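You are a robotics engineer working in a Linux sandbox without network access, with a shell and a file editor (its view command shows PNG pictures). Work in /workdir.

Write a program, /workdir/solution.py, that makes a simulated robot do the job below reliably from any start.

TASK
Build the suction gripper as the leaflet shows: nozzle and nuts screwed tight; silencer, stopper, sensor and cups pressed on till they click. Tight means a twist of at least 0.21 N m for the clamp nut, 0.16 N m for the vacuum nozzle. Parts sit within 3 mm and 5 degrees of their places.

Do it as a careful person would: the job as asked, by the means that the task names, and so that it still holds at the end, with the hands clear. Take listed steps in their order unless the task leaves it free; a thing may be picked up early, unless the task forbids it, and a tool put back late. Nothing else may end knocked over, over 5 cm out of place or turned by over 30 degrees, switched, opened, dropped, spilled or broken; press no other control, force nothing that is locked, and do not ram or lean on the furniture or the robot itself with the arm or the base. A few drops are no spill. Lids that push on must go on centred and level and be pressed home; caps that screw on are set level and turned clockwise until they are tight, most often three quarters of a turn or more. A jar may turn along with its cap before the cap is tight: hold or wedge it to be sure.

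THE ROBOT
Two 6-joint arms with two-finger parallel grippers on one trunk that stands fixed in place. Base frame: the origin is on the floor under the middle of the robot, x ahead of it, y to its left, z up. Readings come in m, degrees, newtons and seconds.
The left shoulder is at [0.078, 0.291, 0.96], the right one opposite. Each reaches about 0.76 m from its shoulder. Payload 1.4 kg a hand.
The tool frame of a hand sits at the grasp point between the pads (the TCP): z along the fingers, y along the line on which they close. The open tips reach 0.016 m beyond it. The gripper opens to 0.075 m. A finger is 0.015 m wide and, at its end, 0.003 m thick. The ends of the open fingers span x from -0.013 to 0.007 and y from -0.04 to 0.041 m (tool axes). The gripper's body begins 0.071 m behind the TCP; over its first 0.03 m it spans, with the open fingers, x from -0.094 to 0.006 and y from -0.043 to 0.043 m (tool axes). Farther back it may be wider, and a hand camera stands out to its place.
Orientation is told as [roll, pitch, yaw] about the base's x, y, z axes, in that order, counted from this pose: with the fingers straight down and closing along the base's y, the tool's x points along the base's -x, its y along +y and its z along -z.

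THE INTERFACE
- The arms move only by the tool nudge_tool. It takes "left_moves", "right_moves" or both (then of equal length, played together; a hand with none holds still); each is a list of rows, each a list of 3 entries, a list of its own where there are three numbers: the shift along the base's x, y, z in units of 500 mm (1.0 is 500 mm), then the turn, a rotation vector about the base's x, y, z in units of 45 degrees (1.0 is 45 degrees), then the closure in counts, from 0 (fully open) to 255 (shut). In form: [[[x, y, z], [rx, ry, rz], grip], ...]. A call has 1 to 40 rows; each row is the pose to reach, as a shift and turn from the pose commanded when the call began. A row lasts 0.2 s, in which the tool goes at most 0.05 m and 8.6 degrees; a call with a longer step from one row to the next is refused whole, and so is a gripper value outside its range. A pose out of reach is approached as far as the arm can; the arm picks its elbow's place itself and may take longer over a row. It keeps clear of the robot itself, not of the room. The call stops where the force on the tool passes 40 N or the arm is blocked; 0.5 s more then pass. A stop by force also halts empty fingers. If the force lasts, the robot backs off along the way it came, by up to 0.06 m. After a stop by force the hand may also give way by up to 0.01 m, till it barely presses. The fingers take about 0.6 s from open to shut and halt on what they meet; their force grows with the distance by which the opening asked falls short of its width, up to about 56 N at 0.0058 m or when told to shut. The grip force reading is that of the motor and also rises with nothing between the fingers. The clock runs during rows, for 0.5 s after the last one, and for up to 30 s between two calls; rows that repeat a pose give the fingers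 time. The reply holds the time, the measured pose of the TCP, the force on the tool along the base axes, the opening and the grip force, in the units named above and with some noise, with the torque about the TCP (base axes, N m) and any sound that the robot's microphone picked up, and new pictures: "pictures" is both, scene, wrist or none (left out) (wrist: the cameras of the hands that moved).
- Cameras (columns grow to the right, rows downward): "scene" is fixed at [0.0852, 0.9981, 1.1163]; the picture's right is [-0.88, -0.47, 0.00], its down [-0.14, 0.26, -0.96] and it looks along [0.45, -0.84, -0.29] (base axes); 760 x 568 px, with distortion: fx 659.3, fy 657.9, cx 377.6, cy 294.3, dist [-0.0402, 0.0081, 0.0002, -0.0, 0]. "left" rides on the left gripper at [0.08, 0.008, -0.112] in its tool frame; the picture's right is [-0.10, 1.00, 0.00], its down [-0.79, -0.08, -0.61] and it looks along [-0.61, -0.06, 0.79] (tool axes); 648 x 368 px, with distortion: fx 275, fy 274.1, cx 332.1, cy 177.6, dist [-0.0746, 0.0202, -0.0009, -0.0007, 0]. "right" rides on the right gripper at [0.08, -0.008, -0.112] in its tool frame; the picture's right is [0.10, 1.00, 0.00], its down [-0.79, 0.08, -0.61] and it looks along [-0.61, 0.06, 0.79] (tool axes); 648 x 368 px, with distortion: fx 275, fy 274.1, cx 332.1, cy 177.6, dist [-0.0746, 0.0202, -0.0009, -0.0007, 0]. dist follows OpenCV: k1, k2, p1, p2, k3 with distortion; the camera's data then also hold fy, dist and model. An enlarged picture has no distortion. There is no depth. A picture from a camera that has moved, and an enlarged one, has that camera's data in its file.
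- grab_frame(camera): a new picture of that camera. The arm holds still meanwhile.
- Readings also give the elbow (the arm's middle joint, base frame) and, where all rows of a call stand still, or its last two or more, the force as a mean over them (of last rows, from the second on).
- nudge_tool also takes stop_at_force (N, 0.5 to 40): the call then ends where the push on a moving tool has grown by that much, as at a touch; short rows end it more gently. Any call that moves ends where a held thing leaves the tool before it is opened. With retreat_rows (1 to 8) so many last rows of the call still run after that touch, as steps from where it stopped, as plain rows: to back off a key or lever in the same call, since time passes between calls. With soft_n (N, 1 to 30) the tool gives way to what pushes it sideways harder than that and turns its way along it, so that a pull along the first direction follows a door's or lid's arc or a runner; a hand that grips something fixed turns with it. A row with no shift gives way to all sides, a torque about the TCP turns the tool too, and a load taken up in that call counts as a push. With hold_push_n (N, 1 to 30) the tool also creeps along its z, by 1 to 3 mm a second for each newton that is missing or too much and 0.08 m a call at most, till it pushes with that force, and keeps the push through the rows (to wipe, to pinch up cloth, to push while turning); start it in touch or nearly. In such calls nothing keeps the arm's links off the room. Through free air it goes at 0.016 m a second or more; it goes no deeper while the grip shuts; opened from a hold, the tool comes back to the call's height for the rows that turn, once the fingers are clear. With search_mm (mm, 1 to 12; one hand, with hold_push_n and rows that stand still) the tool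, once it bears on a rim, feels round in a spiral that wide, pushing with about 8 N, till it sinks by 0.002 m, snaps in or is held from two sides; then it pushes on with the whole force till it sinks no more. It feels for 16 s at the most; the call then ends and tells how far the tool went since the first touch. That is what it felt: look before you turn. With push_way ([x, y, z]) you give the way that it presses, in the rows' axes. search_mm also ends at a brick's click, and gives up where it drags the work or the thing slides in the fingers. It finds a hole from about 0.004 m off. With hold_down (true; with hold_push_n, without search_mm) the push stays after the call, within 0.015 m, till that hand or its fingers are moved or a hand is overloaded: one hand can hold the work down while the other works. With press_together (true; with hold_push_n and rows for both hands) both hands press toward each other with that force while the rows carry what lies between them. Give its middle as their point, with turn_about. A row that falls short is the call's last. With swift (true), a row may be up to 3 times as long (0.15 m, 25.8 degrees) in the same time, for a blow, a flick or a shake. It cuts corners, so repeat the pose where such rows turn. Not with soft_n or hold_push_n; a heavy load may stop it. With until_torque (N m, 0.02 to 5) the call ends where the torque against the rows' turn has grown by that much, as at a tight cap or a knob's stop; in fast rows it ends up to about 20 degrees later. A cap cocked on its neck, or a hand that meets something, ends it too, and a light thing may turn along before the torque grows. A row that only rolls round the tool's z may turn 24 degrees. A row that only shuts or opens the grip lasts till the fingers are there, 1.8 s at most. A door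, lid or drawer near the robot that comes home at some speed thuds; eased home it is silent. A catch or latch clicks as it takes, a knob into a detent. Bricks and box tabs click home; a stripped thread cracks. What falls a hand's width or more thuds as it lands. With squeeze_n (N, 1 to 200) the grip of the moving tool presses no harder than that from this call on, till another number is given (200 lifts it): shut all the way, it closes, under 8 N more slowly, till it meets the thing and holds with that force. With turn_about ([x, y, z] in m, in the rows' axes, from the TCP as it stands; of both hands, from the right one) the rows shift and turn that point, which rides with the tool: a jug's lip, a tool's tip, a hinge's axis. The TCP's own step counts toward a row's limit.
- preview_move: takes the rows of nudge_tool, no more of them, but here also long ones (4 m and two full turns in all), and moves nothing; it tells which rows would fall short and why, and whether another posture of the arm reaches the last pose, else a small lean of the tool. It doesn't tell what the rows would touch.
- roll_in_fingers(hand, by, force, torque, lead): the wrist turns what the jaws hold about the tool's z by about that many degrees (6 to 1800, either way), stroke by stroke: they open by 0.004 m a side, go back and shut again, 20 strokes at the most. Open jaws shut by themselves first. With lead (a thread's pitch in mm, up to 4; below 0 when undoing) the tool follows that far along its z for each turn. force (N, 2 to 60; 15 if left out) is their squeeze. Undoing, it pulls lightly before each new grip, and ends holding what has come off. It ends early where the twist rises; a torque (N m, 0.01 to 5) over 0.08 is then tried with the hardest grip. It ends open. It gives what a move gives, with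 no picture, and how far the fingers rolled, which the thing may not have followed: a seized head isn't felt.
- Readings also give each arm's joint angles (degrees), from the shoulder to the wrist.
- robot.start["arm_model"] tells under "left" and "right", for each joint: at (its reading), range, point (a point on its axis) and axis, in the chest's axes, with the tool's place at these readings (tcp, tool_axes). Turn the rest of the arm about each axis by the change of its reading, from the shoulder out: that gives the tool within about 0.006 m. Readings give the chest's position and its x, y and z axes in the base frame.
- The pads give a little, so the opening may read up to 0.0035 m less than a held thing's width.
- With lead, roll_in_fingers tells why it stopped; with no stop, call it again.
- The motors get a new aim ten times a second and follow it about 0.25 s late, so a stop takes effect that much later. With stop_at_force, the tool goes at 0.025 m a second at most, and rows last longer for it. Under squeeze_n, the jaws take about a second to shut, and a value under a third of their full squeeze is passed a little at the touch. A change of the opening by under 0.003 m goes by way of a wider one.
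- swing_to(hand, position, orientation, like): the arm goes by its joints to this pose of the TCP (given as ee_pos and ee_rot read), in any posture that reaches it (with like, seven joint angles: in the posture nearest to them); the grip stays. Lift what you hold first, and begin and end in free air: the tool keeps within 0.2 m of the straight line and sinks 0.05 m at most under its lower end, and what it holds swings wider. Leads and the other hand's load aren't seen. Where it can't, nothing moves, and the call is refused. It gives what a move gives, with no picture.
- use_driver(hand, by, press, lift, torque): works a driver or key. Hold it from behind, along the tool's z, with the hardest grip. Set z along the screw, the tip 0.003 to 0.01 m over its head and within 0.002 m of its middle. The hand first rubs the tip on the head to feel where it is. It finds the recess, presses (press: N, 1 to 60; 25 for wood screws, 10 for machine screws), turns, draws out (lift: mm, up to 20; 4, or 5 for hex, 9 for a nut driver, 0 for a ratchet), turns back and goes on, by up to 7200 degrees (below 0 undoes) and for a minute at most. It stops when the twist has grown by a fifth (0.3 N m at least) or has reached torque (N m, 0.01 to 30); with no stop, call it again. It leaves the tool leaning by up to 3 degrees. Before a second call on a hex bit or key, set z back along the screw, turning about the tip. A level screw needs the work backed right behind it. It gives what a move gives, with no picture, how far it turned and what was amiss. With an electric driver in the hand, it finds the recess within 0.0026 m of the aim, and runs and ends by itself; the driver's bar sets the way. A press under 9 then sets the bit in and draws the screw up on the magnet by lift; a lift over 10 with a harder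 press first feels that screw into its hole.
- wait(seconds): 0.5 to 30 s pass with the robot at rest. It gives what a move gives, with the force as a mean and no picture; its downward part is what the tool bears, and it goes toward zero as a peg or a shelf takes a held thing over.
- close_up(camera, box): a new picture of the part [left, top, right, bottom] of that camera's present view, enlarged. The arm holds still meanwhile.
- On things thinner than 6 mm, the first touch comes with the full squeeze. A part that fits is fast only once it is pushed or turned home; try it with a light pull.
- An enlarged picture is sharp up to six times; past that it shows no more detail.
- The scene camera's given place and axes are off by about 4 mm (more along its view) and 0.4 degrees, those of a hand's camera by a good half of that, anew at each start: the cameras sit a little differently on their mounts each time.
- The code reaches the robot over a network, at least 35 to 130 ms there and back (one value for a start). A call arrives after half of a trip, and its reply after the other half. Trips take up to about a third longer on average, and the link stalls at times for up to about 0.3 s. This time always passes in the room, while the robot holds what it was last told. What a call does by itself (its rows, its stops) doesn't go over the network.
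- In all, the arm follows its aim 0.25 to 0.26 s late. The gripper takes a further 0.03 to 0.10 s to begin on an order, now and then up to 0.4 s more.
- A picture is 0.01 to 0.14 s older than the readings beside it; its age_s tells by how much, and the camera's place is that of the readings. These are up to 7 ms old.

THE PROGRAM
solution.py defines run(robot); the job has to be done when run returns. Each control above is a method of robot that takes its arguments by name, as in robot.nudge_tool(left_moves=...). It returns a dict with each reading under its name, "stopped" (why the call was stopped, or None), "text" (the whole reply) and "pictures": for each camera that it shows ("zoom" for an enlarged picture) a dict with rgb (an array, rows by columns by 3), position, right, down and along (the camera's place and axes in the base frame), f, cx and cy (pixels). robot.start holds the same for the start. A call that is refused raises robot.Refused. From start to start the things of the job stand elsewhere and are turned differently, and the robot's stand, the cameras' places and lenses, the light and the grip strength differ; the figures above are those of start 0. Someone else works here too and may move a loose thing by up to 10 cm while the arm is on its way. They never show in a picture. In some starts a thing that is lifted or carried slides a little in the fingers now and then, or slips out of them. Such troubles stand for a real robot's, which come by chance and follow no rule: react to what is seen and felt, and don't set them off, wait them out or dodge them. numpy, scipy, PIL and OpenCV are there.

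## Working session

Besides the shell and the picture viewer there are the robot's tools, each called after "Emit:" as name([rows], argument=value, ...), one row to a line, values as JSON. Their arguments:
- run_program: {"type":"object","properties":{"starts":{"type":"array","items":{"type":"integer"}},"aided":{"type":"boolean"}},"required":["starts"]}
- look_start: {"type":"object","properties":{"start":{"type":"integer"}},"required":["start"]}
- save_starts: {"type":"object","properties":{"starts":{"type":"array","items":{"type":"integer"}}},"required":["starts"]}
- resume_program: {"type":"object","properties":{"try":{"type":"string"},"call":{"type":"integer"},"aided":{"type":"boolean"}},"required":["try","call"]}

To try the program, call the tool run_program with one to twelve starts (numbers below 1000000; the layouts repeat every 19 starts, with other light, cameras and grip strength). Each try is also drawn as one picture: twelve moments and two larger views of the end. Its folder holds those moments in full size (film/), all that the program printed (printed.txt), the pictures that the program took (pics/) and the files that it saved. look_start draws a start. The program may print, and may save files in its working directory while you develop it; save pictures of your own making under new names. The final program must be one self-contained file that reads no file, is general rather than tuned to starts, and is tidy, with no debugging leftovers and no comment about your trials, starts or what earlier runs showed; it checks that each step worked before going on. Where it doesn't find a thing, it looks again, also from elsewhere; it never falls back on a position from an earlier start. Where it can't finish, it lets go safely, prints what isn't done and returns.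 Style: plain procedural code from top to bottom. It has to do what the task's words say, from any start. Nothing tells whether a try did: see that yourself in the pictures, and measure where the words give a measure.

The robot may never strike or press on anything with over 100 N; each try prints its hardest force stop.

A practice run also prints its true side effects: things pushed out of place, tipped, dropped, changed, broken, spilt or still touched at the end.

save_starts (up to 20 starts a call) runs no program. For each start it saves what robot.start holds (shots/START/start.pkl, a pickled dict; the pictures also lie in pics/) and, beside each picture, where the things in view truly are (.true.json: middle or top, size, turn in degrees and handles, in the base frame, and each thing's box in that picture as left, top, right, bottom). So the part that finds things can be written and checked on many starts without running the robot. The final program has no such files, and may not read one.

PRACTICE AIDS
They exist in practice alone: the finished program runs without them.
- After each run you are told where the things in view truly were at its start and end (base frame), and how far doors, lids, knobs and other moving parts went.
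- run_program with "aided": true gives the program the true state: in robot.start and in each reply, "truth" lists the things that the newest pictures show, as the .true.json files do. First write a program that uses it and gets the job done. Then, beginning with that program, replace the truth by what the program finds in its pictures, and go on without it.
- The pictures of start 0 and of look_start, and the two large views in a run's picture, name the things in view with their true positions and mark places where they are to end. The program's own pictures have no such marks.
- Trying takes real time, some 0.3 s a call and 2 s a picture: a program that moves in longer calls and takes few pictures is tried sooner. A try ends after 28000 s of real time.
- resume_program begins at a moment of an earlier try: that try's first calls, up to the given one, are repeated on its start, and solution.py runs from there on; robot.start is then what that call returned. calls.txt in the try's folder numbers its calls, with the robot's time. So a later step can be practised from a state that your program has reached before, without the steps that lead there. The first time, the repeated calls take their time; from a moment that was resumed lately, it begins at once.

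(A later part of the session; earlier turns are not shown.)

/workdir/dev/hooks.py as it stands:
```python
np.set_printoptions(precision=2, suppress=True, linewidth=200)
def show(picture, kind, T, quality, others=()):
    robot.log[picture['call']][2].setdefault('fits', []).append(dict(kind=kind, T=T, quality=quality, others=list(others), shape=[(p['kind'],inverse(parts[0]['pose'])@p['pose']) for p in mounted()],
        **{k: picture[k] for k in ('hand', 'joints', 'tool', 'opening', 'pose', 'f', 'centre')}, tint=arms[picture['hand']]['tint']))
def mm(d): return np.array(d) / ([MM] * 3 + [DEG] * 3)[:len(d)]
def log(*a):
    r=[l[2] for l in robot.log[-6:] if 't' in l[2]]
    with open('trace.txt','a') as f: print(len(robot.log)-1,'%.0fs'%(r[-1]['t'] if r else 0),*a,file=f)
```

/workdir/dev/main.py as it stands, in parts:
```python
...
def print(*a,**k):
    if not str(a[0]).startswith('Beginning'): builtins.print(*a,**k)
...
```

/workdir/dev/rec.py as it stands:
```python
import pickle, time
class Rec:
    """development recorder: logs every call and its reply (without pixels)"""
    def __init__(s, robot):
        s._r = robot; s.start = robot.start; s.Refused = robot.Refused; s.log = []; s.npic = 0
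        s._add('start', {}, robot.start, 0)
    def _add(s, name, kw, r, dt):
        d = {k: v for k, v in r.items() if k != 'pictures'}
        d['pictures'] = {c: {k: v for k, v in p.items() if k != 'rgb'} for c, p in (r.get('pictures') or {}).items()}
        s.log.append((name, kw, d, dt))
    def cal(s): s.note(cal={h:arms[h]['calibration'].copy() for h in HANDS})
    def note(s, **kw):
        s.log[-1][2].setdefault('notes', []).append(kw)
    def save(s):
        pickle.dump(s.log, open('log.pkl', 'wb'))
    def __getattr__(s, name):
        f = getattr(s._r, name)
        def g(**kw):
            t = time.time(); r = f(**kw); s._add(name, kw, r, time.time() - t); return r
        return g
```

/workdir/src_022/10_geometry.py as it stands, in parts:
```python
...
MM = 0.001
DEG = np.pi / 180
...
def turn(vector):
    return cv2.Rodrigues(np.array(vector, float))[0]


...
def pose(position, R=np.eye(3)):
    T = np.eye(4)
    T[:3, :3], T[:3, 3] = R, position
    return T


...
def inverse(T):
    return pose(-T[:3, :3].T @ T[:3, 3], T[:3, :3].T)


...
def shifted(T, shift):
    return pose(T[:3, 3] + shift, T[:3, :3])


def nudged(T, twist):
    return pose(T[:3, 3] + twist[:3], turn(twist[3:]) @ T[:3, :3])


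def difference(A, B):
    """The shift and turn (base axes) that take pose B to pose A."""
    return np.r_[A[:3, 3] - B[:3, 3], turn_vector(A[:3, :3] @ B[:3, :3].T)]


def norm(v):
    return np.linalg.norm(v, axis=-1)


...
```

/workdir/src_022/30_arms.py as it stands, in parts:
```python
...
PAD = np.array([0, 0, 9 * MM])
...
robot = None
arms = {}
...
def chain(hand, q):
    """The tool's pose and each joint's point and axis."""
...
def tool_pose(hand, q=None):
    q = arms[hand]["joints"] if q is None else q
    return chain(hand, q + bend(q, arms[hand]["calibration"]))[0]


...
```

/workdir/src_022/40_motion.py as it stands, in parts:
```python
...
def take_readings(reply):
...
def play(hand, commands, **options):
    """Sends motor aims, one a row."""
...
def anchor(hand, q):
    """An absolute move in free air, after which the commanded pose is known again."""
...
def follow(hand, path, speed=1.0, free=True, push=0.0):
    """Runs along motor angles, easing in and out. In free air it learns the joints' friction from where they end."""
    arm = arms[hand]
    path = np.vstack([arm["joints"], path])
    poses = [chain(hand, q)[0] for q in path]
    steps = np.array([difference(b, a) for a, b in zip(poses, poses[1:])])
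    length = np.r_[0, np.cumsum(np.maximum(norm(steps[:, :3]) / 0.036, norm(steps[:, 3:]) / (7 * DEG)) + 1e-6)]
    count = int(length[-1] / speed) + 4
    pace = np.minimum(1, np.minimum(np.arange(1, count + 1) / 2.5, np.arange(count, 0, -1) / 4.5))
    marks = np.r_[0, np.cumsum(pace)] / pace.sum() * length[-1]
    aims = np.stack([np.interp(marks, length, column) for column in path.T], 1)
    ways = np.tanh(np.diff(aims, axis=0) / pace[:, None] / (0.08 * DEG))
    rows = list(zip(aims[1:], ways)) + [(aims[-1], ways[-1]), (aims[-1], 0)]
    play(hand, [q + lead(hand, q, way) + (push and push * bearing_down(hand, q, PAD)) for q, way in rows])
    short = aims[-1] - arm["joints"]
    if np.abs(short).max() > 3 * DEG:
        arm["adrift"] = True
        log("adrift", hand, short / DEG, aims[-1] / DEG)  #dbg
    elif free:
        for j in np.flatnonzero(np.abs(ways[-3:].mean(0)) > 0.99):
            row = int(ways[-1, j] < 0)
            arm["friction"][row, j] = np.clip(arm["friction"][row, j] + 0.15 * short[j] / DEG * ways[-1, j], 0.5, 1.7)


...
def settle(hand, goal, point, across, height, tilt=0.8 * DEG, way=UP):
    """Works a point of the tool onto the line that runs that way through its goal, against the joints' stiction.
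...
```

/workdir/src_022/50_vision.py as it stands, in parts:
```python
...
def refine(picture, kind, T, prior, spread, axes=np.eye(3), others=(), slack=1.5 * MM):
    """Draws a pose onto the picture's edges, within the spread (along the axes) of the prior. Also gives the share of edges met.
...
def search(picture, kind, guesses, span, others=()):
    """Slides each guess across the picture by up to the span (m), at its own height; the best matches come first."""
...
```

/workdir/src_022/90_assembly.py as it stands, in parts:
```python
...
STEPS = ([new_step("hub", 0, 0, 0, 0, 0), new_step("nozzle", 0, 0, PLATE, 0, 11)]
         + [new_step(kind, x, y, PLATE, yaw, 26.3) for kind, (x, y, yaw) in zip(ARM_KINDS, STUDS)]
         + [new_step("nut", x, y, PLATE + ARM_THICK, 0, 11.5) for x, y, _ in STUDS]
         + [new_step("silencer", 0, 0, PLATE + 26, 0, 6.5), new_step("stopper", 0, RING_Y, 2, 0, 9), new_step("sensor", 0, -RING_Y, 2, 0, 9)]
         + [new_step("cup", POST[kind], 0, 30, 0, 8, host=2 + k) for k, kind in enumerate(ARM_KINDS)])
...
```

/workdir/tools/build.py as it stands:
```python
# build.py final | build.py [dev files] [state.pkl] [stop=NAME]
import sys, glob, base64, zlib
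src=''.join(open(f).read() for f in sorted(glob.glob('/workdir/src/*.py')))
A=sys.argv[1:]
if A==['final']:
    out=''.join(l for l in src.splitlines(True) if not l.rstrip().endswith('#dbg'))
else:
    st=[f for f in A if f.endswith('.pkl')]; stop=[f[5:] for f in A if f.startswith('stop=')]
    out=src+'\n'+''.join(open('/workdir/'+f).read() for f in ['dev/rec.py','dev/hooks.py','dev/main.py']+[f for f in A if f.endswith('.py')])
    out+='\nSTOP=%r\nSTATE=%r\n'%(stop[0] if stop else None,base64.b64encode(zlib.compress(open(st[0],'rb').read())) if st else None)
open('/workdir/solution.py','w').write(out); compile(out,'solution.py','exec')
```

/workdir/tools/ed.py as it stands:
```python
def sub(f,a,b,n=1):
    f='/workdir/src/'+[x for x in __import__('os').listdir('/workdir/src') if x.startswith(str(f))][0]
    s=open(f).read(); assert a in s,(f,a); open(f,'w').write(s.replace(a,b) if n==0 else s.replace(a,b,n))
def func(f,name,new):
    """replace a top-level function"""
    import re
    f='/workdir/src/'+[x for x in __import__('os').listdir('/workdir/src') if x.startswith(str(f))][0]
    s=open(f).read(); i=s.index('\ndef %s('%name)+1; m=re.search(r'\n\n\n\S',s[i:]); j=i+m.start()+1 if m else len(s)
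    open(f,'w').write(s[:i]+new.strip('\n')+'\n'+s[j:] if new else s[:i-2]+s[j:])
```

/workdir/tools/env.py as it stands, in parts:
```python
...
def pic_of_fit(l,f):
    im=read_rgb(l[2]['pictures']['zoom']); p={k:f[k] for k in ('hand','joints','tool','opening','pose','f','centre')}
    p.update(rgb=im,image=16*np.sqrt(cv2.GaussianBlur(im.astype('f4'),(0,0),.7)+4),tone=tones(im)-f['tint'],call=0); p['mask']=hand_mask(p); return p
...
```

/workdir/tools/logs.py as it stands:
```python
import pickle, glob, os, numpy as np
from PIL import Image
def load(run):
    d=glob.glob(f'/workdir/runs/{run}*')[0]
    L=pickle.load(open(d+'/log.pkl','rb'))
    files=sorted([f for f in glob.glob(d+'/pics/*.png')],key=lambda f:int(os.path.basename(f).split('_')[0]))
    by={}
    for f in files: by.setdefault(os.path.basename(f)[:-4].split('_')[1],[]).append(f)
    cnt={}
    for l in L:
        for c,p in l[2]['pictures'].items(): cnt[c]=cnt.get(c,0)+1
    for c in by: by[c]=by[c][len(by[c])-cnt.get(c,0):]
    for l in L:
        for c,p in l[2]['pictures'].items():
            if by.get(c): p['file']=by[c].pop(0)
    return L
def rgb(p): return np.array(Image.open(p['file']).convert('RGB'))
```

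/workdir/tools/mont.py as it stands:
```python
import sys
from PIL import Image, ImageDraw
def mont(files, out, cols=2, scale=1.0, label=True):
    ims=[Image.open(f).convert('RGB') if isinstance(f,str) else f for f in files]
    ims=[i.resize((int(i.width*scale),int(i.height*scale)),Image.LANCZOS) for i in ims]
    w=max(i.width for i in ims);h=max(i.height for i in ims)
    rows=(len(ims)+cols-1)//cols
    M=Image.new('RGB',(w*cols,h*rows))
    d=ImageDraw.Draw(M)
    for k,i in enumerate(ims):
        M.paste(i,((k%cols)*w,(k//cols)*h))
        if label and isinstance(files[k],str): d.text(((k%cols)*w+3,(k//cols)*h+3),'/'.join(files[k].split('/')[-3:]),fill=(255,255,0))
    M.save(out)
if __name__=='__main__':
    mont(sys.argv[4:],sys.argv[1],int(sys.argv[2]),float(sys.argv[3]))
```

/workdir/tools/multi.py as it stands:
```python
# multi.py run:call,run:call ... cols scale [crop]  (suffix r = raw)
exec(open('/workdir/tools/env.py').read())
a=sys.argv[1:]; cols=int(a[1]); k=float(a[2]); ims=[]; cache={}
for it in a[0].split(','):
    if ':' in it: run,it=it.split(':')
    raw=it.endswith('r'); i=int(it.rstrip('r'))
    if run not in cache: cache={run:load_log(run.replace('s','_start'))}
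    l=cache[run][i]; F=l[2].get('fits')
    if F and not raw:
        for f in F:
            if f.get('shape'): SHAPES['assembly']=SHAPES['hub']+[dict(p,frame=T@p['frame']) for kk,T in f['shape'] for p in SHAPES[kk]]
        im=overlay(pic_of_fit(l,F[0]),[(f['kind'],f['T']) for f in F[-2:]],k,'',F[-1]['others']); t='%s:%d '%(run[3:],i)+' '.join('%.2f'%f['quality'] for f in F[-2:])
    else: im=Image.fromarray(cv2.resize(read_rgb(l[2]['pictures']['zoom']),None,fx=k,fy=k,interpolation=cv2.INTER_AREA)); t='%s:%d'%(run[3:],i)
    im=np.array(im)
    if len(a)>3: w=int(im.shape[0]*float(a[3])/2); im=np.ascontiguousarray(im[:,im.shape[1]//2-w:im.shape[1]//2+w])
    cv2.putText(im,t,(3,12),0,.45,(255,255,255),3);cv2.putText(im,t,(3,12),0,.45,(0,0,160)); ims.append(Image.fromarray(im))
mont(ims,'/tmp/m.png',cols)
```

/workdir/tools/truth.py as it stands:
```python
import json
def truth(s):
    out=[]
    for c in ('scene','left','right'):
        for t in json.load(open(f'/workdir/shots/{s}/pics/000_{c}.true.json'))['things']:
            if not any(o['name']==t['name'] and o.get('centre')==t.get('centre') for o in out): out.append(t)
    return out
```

View /tmp/m.png

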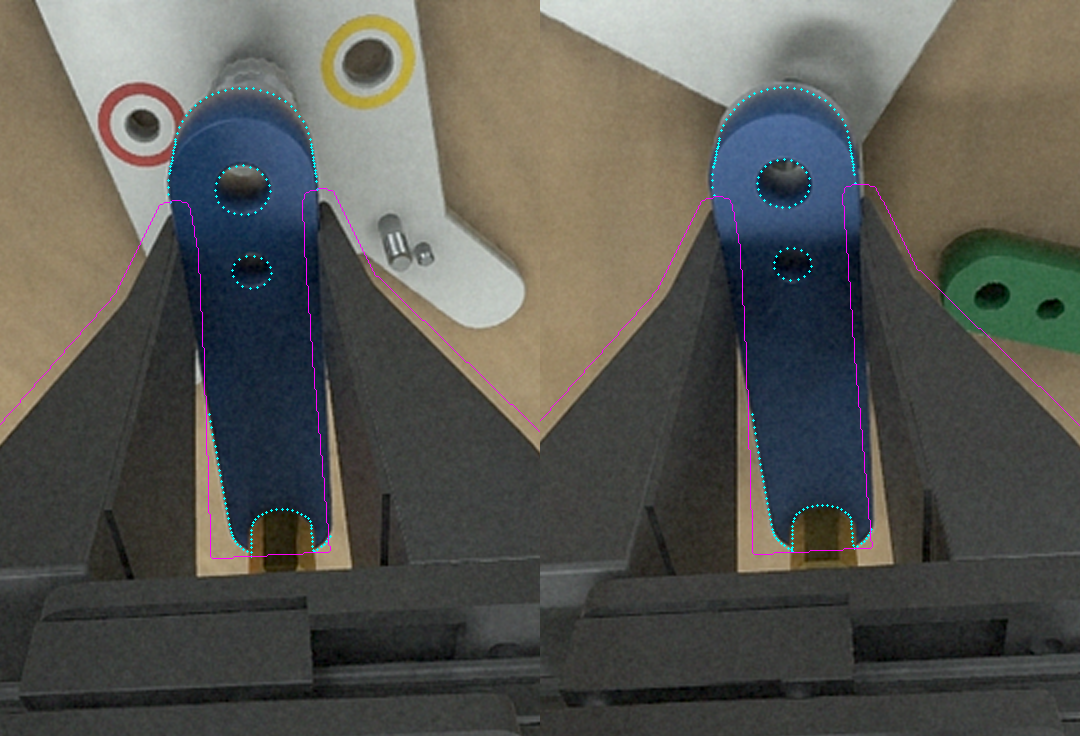

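```bash
cd /workdir && cat > /tmp/a.py <<'E'
exec(open('/workdir/tools/env.py').read())
import re
cases={38:[375],39:[419,1484],40:[279],41:[1216],43:[590],44:[413,440],45:[121,224,391],49:[536],53:[319],54:[116,1376,1609,1648,1724],56:[130,1619]}
for s,calls in cases.items():
    L=load_log('022_start%d'%s); tr=open('runs/022_start%d/trace.txt'%s).read()
    for i in calls:
        f=L[i][2]['fits'][-1]; picture=pic_of_fit(L[i],f); kind=f['kind']; tool=f['tool']; others=f['others']
        d=np.array(re.search(r'\n%d \S+ +in hand \S+ \[(.*)\]'%i,tr)[1].split(),float)*np.repeat([MM,DEG],3)
        H=nudged(inverse(tool)@f['T'],-d); T=tool@H
        spread = np.array([3 * MM, 0.5 * MM, 1 * MM, 0.5 * DEG, 3 * DEG, 1 * DEG])
        def slipped(aside, sunk, swing):
            return tool @ pose(PAD + np.array([aside, 0, sunk]) * MM, turn([0, swing * DEG, 0])) @ pose(-PAD) @ H
        def fit(start, prior):
            found, quality = refine(picture, kind, start, prior, spread, tool[:3, :3], others, slack=2.5 * MM)
            change = difference(found, T)
            return quality - 6 * norm(change[:3]) - 0.2 * norm(change[3:]), found
        b=max((fit(slipped(a,0,0),T) for a in (0,-2,2,-4,4)),key=lambda x:x[0])
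        print(s,i,kind,'%.2f vs %.2f'%(b[0],f['quality']),end='; ')
E
python3 /tmp/a.py; python3 tools/multi.py 022s54:1609,1648,1724,1724r,022s56:1619,1619r 3 0.7
```

```text
38 375 long 0.74 vs 0.75; 39 419 long 0.70 vs 0.72; 39 1484 silencer 0.41 vs 0.61; 40 279 long 0.65 vs 0.68; 41 1216 silencer 0.40 vs 0.55; 43 590 short 0.69 vs 0.70; 44 413 short 0.70 vs 0.70; 44 440 short 0.61 vs 0.65; 45 121 long 0.65 vs 0.70; 45 224 nozzle 0.78 vs 0.78; 45 391 long 0.74 vs 0.75; 49 536 short 0.65 vs 0.66; 53 319 long 0.71 vs 0.76; 54 116 short 0.61 vs 0.62; 54 1376 silencer 0.45 vs 0.57; 54 1609 cup 0.35 vs 0.37; 54 1648 cup 0.43 vs 0.43; 54 1724 cup 0.14 vs 0.13; 56 130 long 0.68 vs 0.68; 56 1619 cup 0.34 vs 0.54; 
```

View /tmp/m.png

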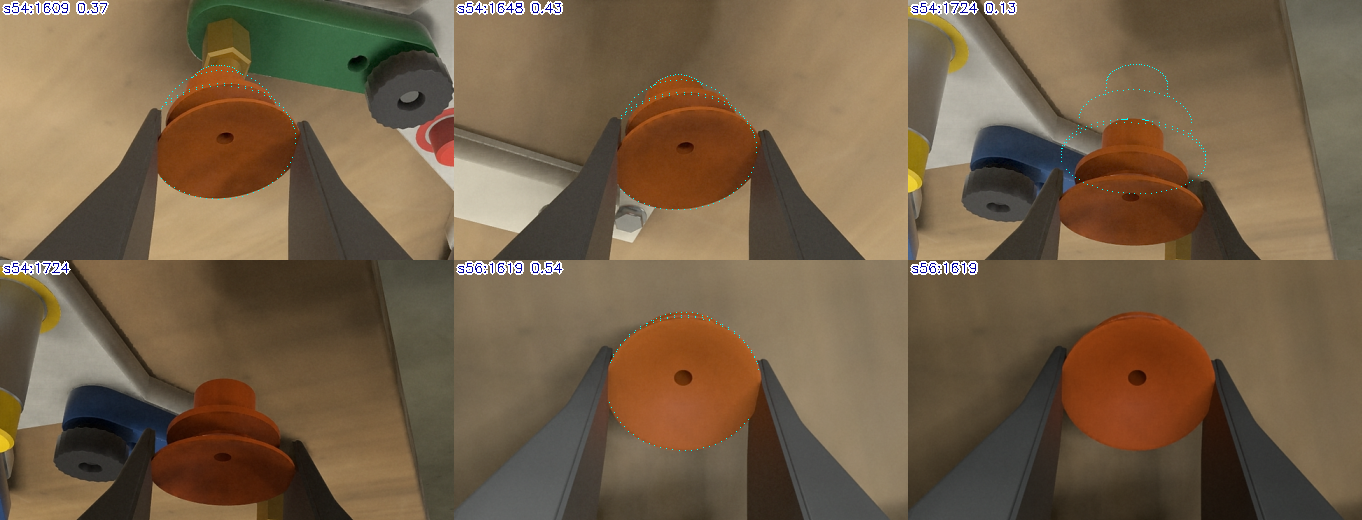

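```bash
cd /workdir && cat > tools/clicks.py <<'E'
import sys,glob,re,numpy as np,collections
D=collections.defaultdict(list)
for run in sorted(glob.glob('/workdir/runs/%s_*'%sys.argv[1])):
    want=False
    for l in open(run+'/trace.txt'):
        m=re.search(r'pick (\w+).*lean.: (\S+),',l)
        if m: kind,lean=m[1],m[2]; dz=0
        m=re.search(r'in hand (\S+) \[(.*)\]',l)
        if m: dz+=float(m[2].split()[2]); q=m[1]
        if 'heard snap' in l: want=True
        m=re.search(r'(?:press \d+|at) \[(.*)\]',l)
        if m and want: want=False; D[kind].append('%s/%s:%s,%.0f>%.1f'%(run[-2:],lean,q[1:],dz,float(m[1].split()[2])))
for k in sys.argv[2].split(','): print(k,' '.join(D[k]))
E
python3 tools/clicks.py 022 silencer,stopper,sensor; python3 tools/multi.py 022s39:1484,022s41:1216,022s54:1376 3 0.7
```

```text
silencer 38/0:.69,-0>-2.3 39/21:.60,4>-1.9 40/21:.58,1>-0.4 41/21:.63,3>-1.3 43/0:.62,1>-0.7 44/0:.52,0>-0.6 45/0:.67,-0>-1.0 53/14:.63,1>-1.4 54/21:.62,3>-2.2 56/0:.62,-1>-2.5
stopper 38/0:.80,-0>-1.1 39/14:.70,1>0.2 40/0:.80,1>-1.1 41/0:.80,0>-0.2 43/0:.77,0>0.1 44/0:.67,-0>0.5 45/28:.72,0>0.2 53/0:.83,-1>-1.2 54/28:.76,-0>-0.1 56/28:.53,-2>-0.3
sensor 38/0:.81,-1>-1.6 39/21:.58,-1>-2.2 40/28:.46,-0>-0.5 41/28:.66,-0>0.3 43/0:.80,1>0.2 44/0:.70,2>-2.3 45/0:.84,-0>-2.0 53/28:.49,-1>-0.7 54/14:.69,0>-0.7 56/0:.67,-0>-0.7
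```

View /tmp/m.png

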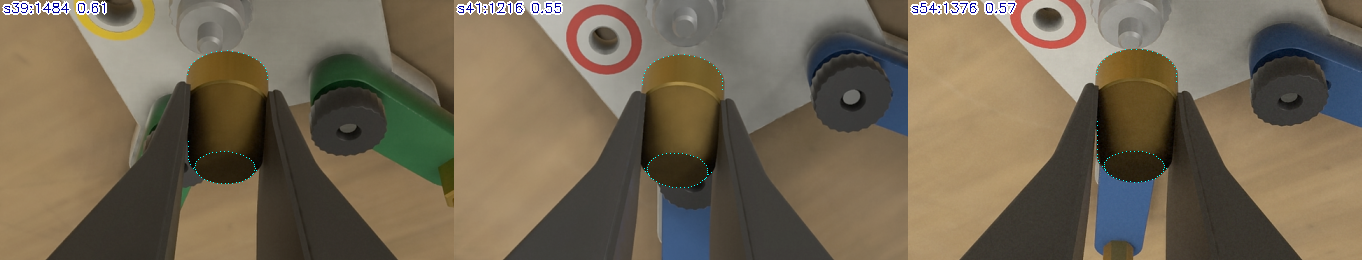

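```bash
cd /workdir && cat > tools/t.sh <<'E'
#!/bin/bash
# t.sh run_start from to [width]
awk -v a=$2 -v b=$3 '$1>=a && $1<=b' /workdir/runs/${1/s/_start}/trace.txt | tr -s ' ' | cut -d' ' -f1,3- | cut -c1-${4:-110} | grep -v " aim \|checkpoint\| stand \|patches" | uniq | awk '/ at \[/{printf " >%s", $0; next}{printf "\n%s",$0}' | sed -E "s/ >[0-9]+ at \[ ?([^ ]+ [^ ]+ [^ ]+)[^]]*\]/ (\1)/g; s/([0-9]\.[0-9])[0-9]([] )])/\1\2/4g; s/'(hand|lean|rank)': //g"; echo
E
chmod +x tools/t.sh; tools/t.sh 022s45 1510 1604; tools/t.sh 022s54 1596 1660
```

```text
1510 bring silencer to [0.38 0. ] yaw 20 tilt 0 cost 17.4
1510 pick silencer [ 0.71 -0.05 0.74] {'right', 52, 1} 7.4
1514 adrift right [-0.04 2.51 -5.7 3.36 0.1 0.0] [21.2 76.1 26.1 25.2 -4.1 -3.3 ]
1515 seen silencer 0.85 [-1.42 -1.46 -1.0 -0.0 -0.0 6.0]
1517 seen silencer 0.46 [-4.63 -0.38 0.5 -0.1 -0.0 0. ]
1525 width 0.0 [-0.34 -0.82 -0.81 0.0 -0.9 -0.2]
1528 TROUBLE the silencer is not between the fingers
1540 try silencer [0.39 0.34 0.75] 0.0 
1544 try silencer [ 0.71 -0.04 0.75] 0.8 
1545 bring silencer to [0.38 0. ] yaw 20 tilt 0 cost 18.9
1545 pick silencer [ 0.73 -0.04 0.74] {'right', 58, 1} 8.1
1548 seen silencer 0.71 [-6.93 -3.9 -0.57 0. -0.0 -0.0]
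1548 TROUBLE the silencer lies differently than planned
1549 bring silencer to [0.38 0. ] yaw 20 tilt 0 cost 18.0
1549 pick silencer [ 0.72 -0.05 0.74] {'right', 54, 1} 7.7
1552 seen silencer 0.85 [ -3.43 -0.17 -0.6 -0.0 0.0 -11.6]
1554 seen silencer 0.26 [-22.18 -6.09 -0.0 -0.0 0.0 0.0]
1556 seen silencer 0.88 [ 7.33 2.78 -0.9 0.0 -0.0 -5.2]
1578 TROUBLE the right arm does not come to its place
1581 bring silencer to [0.38 0. ] yaw 20 tilt 0 cost 19.4
1581 pick silencer [ 0.72 -0.04 0.74] {'right', 56, 1} 8.3
1586 seen silencer 0.78 [ 3.7 3.16 -2.55 -0.0 -0.0 -2.4]
1588 seen silencer 0.65 [ 1.86 0.95 -2.9 -0.0 0.0 4.5]
1588 TROUBLE out of the right arm's reach
1591 bring silencer to [0.38 0. ] yaw 20 tilt 0 cost 21.3
1591 pick silencer [ 0.73 -0.04 0.74] {'right', 58, 1} 9.3
1594 seen silencer 0.00 [ -5.59 -26.99 0. 0. 0. 0. ]
1596 seen silencer 0.90 [-4.47 -1.34 -1.1 -0.0 -0.0 4.4]
1599 seen silencer 0.62 [ 3.39 0.35 -3.5 -0.0 0.0 0.0]
1602 width 15.6 [ 0.08 0.04 0.49 -0.3 0.0 -0.3]

1596 seen cup 0.88 [ 0.29 0.38 -0.1 -0. 0.1 3.1]
1598 seen cup 0.90 [-0.18 0.17 -0.5 -0.1 0.1 -0.0]
1602 width 38.2 [ 0.24 -0.84 -0.75 0.6 0.3 0.0]
1604 seen assembly 0.78 [ 0.64 -0.09 0.0 0.1 0.0 0.0]
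1605 inspect short 0.54 [-0.14 -0. 0.02 -0.0 0.0 -0.9 ]
1606 in hand 0.77 [-0.6 -0.96 0.58 1.3 0.3 -1.3]
1609 in hand 0.37 [-1.09 -1.96 3.0 0.2 -7.1 -0.1]
1642 from [0. 0. 0.] (-0.65 1.15 7.85) (0.5 2.5 0.4)
1643 TROUBLE out of the right arm's reach
1648 in hand 0.43 [-0.33 -0.15 -0.1 0.2 -0.6 -0.1]
1655 seen cup 0.85 [ 0.85 0.16 -0.1 0.0 -0. 0.0]
1656 pick cup [ 0.34 -0.18 0.74] {'right', 14, 0} 2.0
1659 seen cup 0.88 [-0.22 -0.28 -0.3 -0.0 0.1 1.0]
```

```bash
cd /workdir && cat dev/main.py; cat > dev/sing.py <<'E'
def build():
    h='right'
    np.set_printoptions(precision=1,suppress=True,linewidth=250)
    for el in (42,36,31,27,23,20):
        q=np.array([0,80-el/2,el,45-el/2,0,0])*DEG
        anchor(h,np.array([0,40,70,30,0,0])*DEG)
        follow(h,[q],0.5,free=False)
        rows=[]
        for k in range(7):
            if k>3: take_readings(robot.wait(seconds=0.5))
            elif k: play(h,[arms[h]['command']]*2)
            d=difference(chain(h,arms[h]['joints'])[0],chain(h,q)[0])
            rows.append([(arms[h]['joints']-q)[2]/DEG,d[0]/MM,d[2]/MM,d[4]/DEG])
        print(el,*np.array(rows).T)
        q=np.array([0,40,70,30,0,0])*DEG; follow(h,[q],1,free=False)
        print('   back',difference(chain(h,arms[h]['joints'])[0],chain(h,q)[0])[:3]/MM)
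E
python3 tools/build.py dev/sing.py
```

```text
import traceback, builtins
def print(*a,**k):
    if not str(a[0]).startswith('Beginning'): builtins.print(*a,**k)
_run,_wake=run,wake_up
def wake_up():
    if not STATE: return _wake()
    import base64,zlib
    a,p,b,s,lens,st=pickle.loads(zlib.decompress(base64.b64decode(STATE)))
    for x,y in zip(STEPS,st): x.update(part=y['part'],done=y['done'])
    arms.update(a); parts[:]=p; bench.update(b); sightings[:]=s
    bench['room']=bench['room']*MM; bench['relief']=bench['relief']*MM
    relocate(parts[0],parts[0]['pose'])
    robot.start=dict(robot.start,pictures={h:dict(lens[h],rgb=np.zeros((368,648,3),'u1')) for h in HANDS})
    take_readings(robot.wait(seconds=0.5))
def checkpoint(name):
    take_readings(robot.wait(seconds=0.5))
    lens={h:{k:v for k,v in robot.start['pictures'][h].items() if k!='rgb'} for h in HANDS}
    b=dict(bench,**{k:np.clip(np.rint(bench[k]/MM),0,255).astype('u1') for k in ('room','relief')})
    pickle.dump((arms,parts,b,sightings,lens,STEPS),open('state_%s.pkl'%name,'wb'))
    log('== checkpoint',name)
    if name==STOP: raise KeyboardInterrupt
def run(r):
    global robot
    robot=Rec(r)
    try: _run(robot)
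    except KeyboardInterrupt: pass
    except Exception:
        log(traceback.format_exc()); print("CRASH",traceback.format_exc()[-100:])
    finally:
        robot.save(); log('end',open_steps())
        print('troubles',open('trace.txt').read().count('TROUBLE'))
```

Emit:
run_program(starts=[45])

```text
start 45: the program ran to its end; ended at 84 s after 60 calls; force stops 0; side effects: none; picture: runs/023_start45/film.png
truly, at the start (base frame, m): hub plate middle [0.557, 0.081, 0.759], turned 22.0 degrees; long arm middle [0.737, 0.327, 0.76], turned -17.0 degrees; long arm middle [0.381, 0.285, 0.76], turned -59.0 degrees; short arm middle [0.623, 0.308, 0.76], turned 94.0 degrees; short arm middle [0.542, 0.441, 0.76], turned 112.0 degrees; clamp nut middle [0.391, -0.016, 0.747], turned -172.0 degrees; suction cup middle [0.471, -0.092, 0.753], turned 19.0 degrees; clamp nut middle [0.534, -0.137, 0.747], turned 146.0 degrees; suction cup middle [0.392, -0.322, 0.753], turned -130.0 degrees; clamp nut middle [0.561, 0.292, 0.747], turned -154.0 degrees; suction cup middle [0.545, -0.207, 0.753], turned -154.0 degrees; clamp nut middle [0.381, -0.108, 0.747], turned 161.0 degrees; suction cup middle [0.549, -0.299, 0.753], turned -69.0 degrees; vacuum nozzle middle [0.477, -0.359, 0.757], turned 28.0 degrees; silencer middle [0.717, -0.056, 0.752], turned 94.0 degrees; sheet sensor middle [0.623, -0.078, 0.769], turned 180.0 degrees
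truly, at the end (base frame, m): hub plate middle [0.557, 0.081, 0.759], turned 22.0 degrees; long arm middle [0.737, 0.327, 0.76], turned -17.0 degrees; long arm middle [0.381, 0.285, 0.76], turned -59.0 degrees; short arm middle [0.623, 0.308, 0.76], turned 94.0 degrees; short arm middle [0.542, 0.441, 0.76], turned 112.0 degrees; clamp nut middle [0.391, -0.016, 0.747], turned -172.0 degrees; suction cup middle [0.471, -0.092, 0.753], turned 19.0 degrees; clamp nut middle [0.534, -0.137, 0.747], turned 146.0 degrees; suction cup middle [0.392, -0.322, 0.753], turned -130.0 degrees; clamp nut middle [0.561, 0.292, 0.747], turned -154.0 degrees; suction cup middle [0.545, -0.207, 0.753], turned -154.0 degrees; clamp nut middle [0.381, -0.108, 0.747], turned 161.0 degrees; suction cup middle [0.549, -0.299, 0.753], turned -69.0 degrees; vacuum nozzle middle [0.477, -0.359, 0.757], turned 28.0 degrees; sheet sensor middle [0.623, -0.078, 0.769], turned 180.0 degrees; blanking stopper middle [0.553, -0.379, 0.752], turned 47.0 degrees
42 [1.3 1.2 1.2 1.2 1.2 1.2 1.2] [-2.6 -2.5 -2.5 -2.5 -2.4 -2.3 -2.3] [-9.5 -9.4 -9.3 -9.2 -9.  -9.1 -9. ] [1.  1.  1.  1.  0.9 0.9 0.9]
   back [ 1.   0.1 -2.1]
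36 [0.4 0.4 0.4 0.4 0.5 0.5 0.5] [-0.7 -0.9 -0.9 -0.9 -1.  -1.  -1. ] [-2.  -2.2 -2.2 -2.3 -2.3 -2.4 -2.4] [0.2 0.3 0.3 0.3 0.3 0.3 0.3]
   back [ 1.7 -1.2 -0. ]
31 [-0.3 -0.1 -0.1 -0.1  0.   0.   0. ] [3.1 2.6 2.6 2.6 2.5 2.5 2.5] [2.  1.  1.  0.9 0.8 0.8 0.7] [-0.9 -0.7 -0.7 -0.7 -0.7 -0.7 -0.7]
   back [ 0.1 -0.9 -0.3]
27 [ 0.5  0.   0.  -0.  -0.  -0.1 -0.1] [-0.4  0.7  0.7  0.7  0.7  0.8  0.9] [2.3 5.7 5.8 5.9 6.  6.1 6.2] [-0.2 -0.6 -0.6 -0.6 -0.6 -0.7 -0.7]
   back [ 0.3 -1.  -0.6]
23 [1.2 1.2 1.2 1.2 1.1 1.1 1.1] [-5.8 -5.6 -5.6 -5.6 -5.5 -5.5 -5.4] [-25.  -24.6 -24.4 -24.1 -23.8 -23.6 -23.3] [3.1 3.1 3.1 3.1 3.  3.  3. ]
   back [-0.6 -0.3 -1.7]
20 [-3.  -3.6 -3.6 -3.6 -3.7 -3.7 -3.7] [1.3 2.4 2.5 2.5 2.5 2.6 2.6] [4.4 8.7 8.7 8.8 8.9 9.  9.1] [-0.5 -1.1 -1.1 -1.2 -1.2 -1.2 -1.2]
   back [-2.4 -0.4 -2.6]
Not done: nozzle, long, long, short, short, nut, nut, nut, nut, silencer, stopper, sensor, cup, cup, cup, cup
troubles 0
```

```bash
cd /workdir && python3 - <<'E'
exec(open('/workdir/tools/ed.py').read())
sub('40','''    length = np.r_[0, np.cumsum(np.maximum(norm(steps[:, :3]) / 0.036, norm(steps[:, 3:]) / (7 * DEG)) + 1e-6)]
''','''    rates = [norm(steps[:, :3]) / 0.036, norm(steps[:, 3:]) / (7 * DEG), np.abs(np.diff(path[:, 2])) / (path[1:, 2] / 8)]
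    length = np.r_[0, np.cumsum(np.max(rates, axis=0) + 1e-6)]
''')
E
cat > dev/sing.py <<'E'
def build():
    h='right'
    np.set_printoptions(precision=1,suppress=True,linewidth=250)
    def err(q):
        d=difference(chain(h,arms[h]['joints'])[0],chain(h,q)[0]); return np.r_[(arms[h]['joints']-q)[1:4]/DEG,d[0]/MM,d[2]/MM]
    for k in range(5):
        for q in ([0,55,55,35,0,0],[0,40,70,20,0,0]): follow(h,[np.array(q)*DEG])
    for el in (42,36,31,27,23,20):
        q=np.array([0,80-el/2,el,45-el/2,0,0])*DEG
        anchor(h,np.array([0,40,70,30,0,0])*DEG)
        follow(h,[q],1,free=False); out=[err(q)]
        for k in range(2):
            follow(h,[q-np.array([0,3,0,0,0,0])*DEG],.4,free=False); follow(h,[q],.25,free=False); out.append(err(q))
        log(el,*out); out=[]
        for d in ([0,0,0],[3,0,0],[0,2,3],[-2,0,-3]):
            n=len(robot.log)
            try: settle(h,shifted(tool_pose(h,q),np.array(d)*MM),PAD,1*MM,1*MM,2.5*DEG)
            except Trouble: pass
            out.append(len(robot.log)-n)
        log('  settle',out)
    for s in STEPS: s['done']=True
E
python3 tools/build.py dev/sing.py
```

```text
(no output)
```

Emit:
resume_program(try="023_start45", call=0)

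```text
refused: call: 1 to 60 in that try
```

```bash
cd /workdir && cat $(ls -d runs/* | tail -1)/trace.txt | tr -s ' '
```

```text
60 84s end ['nozzle', 'long', 'long', 'short', 'short', 'nut', 'nut', 'nut', 'nut', 'silencer', 'stopper', 'sensor', 'cup', 'cup', 'cup', 'cup']
```

Emit:
resume_program(try="023_start45", call=1)

```text
start 45: the program ran to its end; ended at 1 s after 0 calls; force stops 0; side effects: none; picture: runs/024_start45/film.png
truly, at the start (base frame, m): hub plate middle [0.557, 0.081, 0.759], turned 22.0 degrees; long arm middle [0.737, 0.327, 0.76], turned -17.0 degrees; long arm middle [0.381, 0.285, 0.76], turned -59.0 degrees; short arm middle [0.623, 0.308, 0.76], turned 94.0 degrees; short arm middle [0.542, 0.441, 0.76], turned 112.0 degrees; clamp nut middle [0.391, -0.016, 0.747], turned -172.0 degrees; suction cup middle [0.471, -0.092, 0.753], turned 19.0 degrees; clamp nut middle [0.534, -0.137, 0.747], turned 146.0 degrees; suction cup middle [0.392, -0.322, 0.753], turned -130.0 degrees; clamp nut middle [0.561, 0.292, 0.747], turned -154.0 degrees; suction cup middle [0.545, -0.207, 0.753], turned -154.0 degrees; clamp nut middle [0.381, -0.108, 0.747], turned 161.0 degrees; suction cup middle [0.549, -0.299, 0.753], turned -69.0 degrees; vacuum nozzle middle [0.477, -0.359, 0.757], turned 28.0 degrees; silencer middle [0.717, -0.056, 0.752], turned 94.0 degrees; sheet sensor middle [0.623, -0.078, 0.769], turned 180.0 degrees
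truly, at the end (base frame, m): hub plate middle [0.557, 0.081, 0.759], turned 22.0 degrees; long arm middle [0.737, 0.327, 0.76], turned -17.0 degrees; long arm middle [0.381, 0.285, 0.76], turned -59.0 degrees; short arm middle [0.623, 0.308, 0.76], turned 94.0 degrees; short arm middle [0.542, 0.441, 0.76], turned 112.0 degrees; clamp nut middle [0.391, -0.016, 0.747], turned -172.0 degrees; suction cup middle [0.471, -0.092, 0.753], turned 19.0 degrees; clamp nut middle [0.534, -0.137, 0.747], turned 146.0 degrees; suction cup middle [0.392, -0.322, 0.753], turned -130.0 degrees; clamp nut middle [0.561, 0.292, 0.747], turned -154.0 degrees; suction cup middle [0.545, -0.207, 0.753], turned -154.0 degrees; clamp nut middle [0.381, -0.108, 0.747], turned 161.0 degrees; suction cup middle [0.549, -0.299, 0.753], turned -69.0 degrees; vacuum nozzle middle [0.477, -0.359, 0.757], turned 28.0 degrees; silencer middle [0.717, -0.056, 0.752], turned 94.0 degrees; sheet sensor middle [0.623, -0.078, 0.769], turned 180.0 degrees
CRASH bot.start["pictures"][hand]["rgb"])
                 ~~~~~~~~~~~~~~~~~~~~~~~^^^^^^
KeyError: 'left'

troubles 0
```

```bash
cd /workdir && cat $(ls -d runs/* | tail -1)/trace.txt | tr -s ' ' | tail -14
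```

```text
 wake_up()
 ~~~~~~~^^
 File "solution.py", line 1947, in wake_up
 if not STATE: return _wake()
 ~~~~~^^
 File "solution.py", line 1833, in wake_up
 balance_white(hand)
 ~~~~~~~~~~~~~^^^^^^
 File "solution.py", line 681, in balance_white
 tone = tones(robot.start["pictures"][hand]["rgb"])
 ~~~~~~~~~~~~~~~~~~~~~~~^^^^^^
KeyError: 'left'

0 1s end ['nozzle', 'long', 'long', 'short', 'short', 'nut', 'nut', 'nut', 'nut', 'silencer', 'stopper', 'sensor', 'cup', 'cup', 'cup', 'cup']
```

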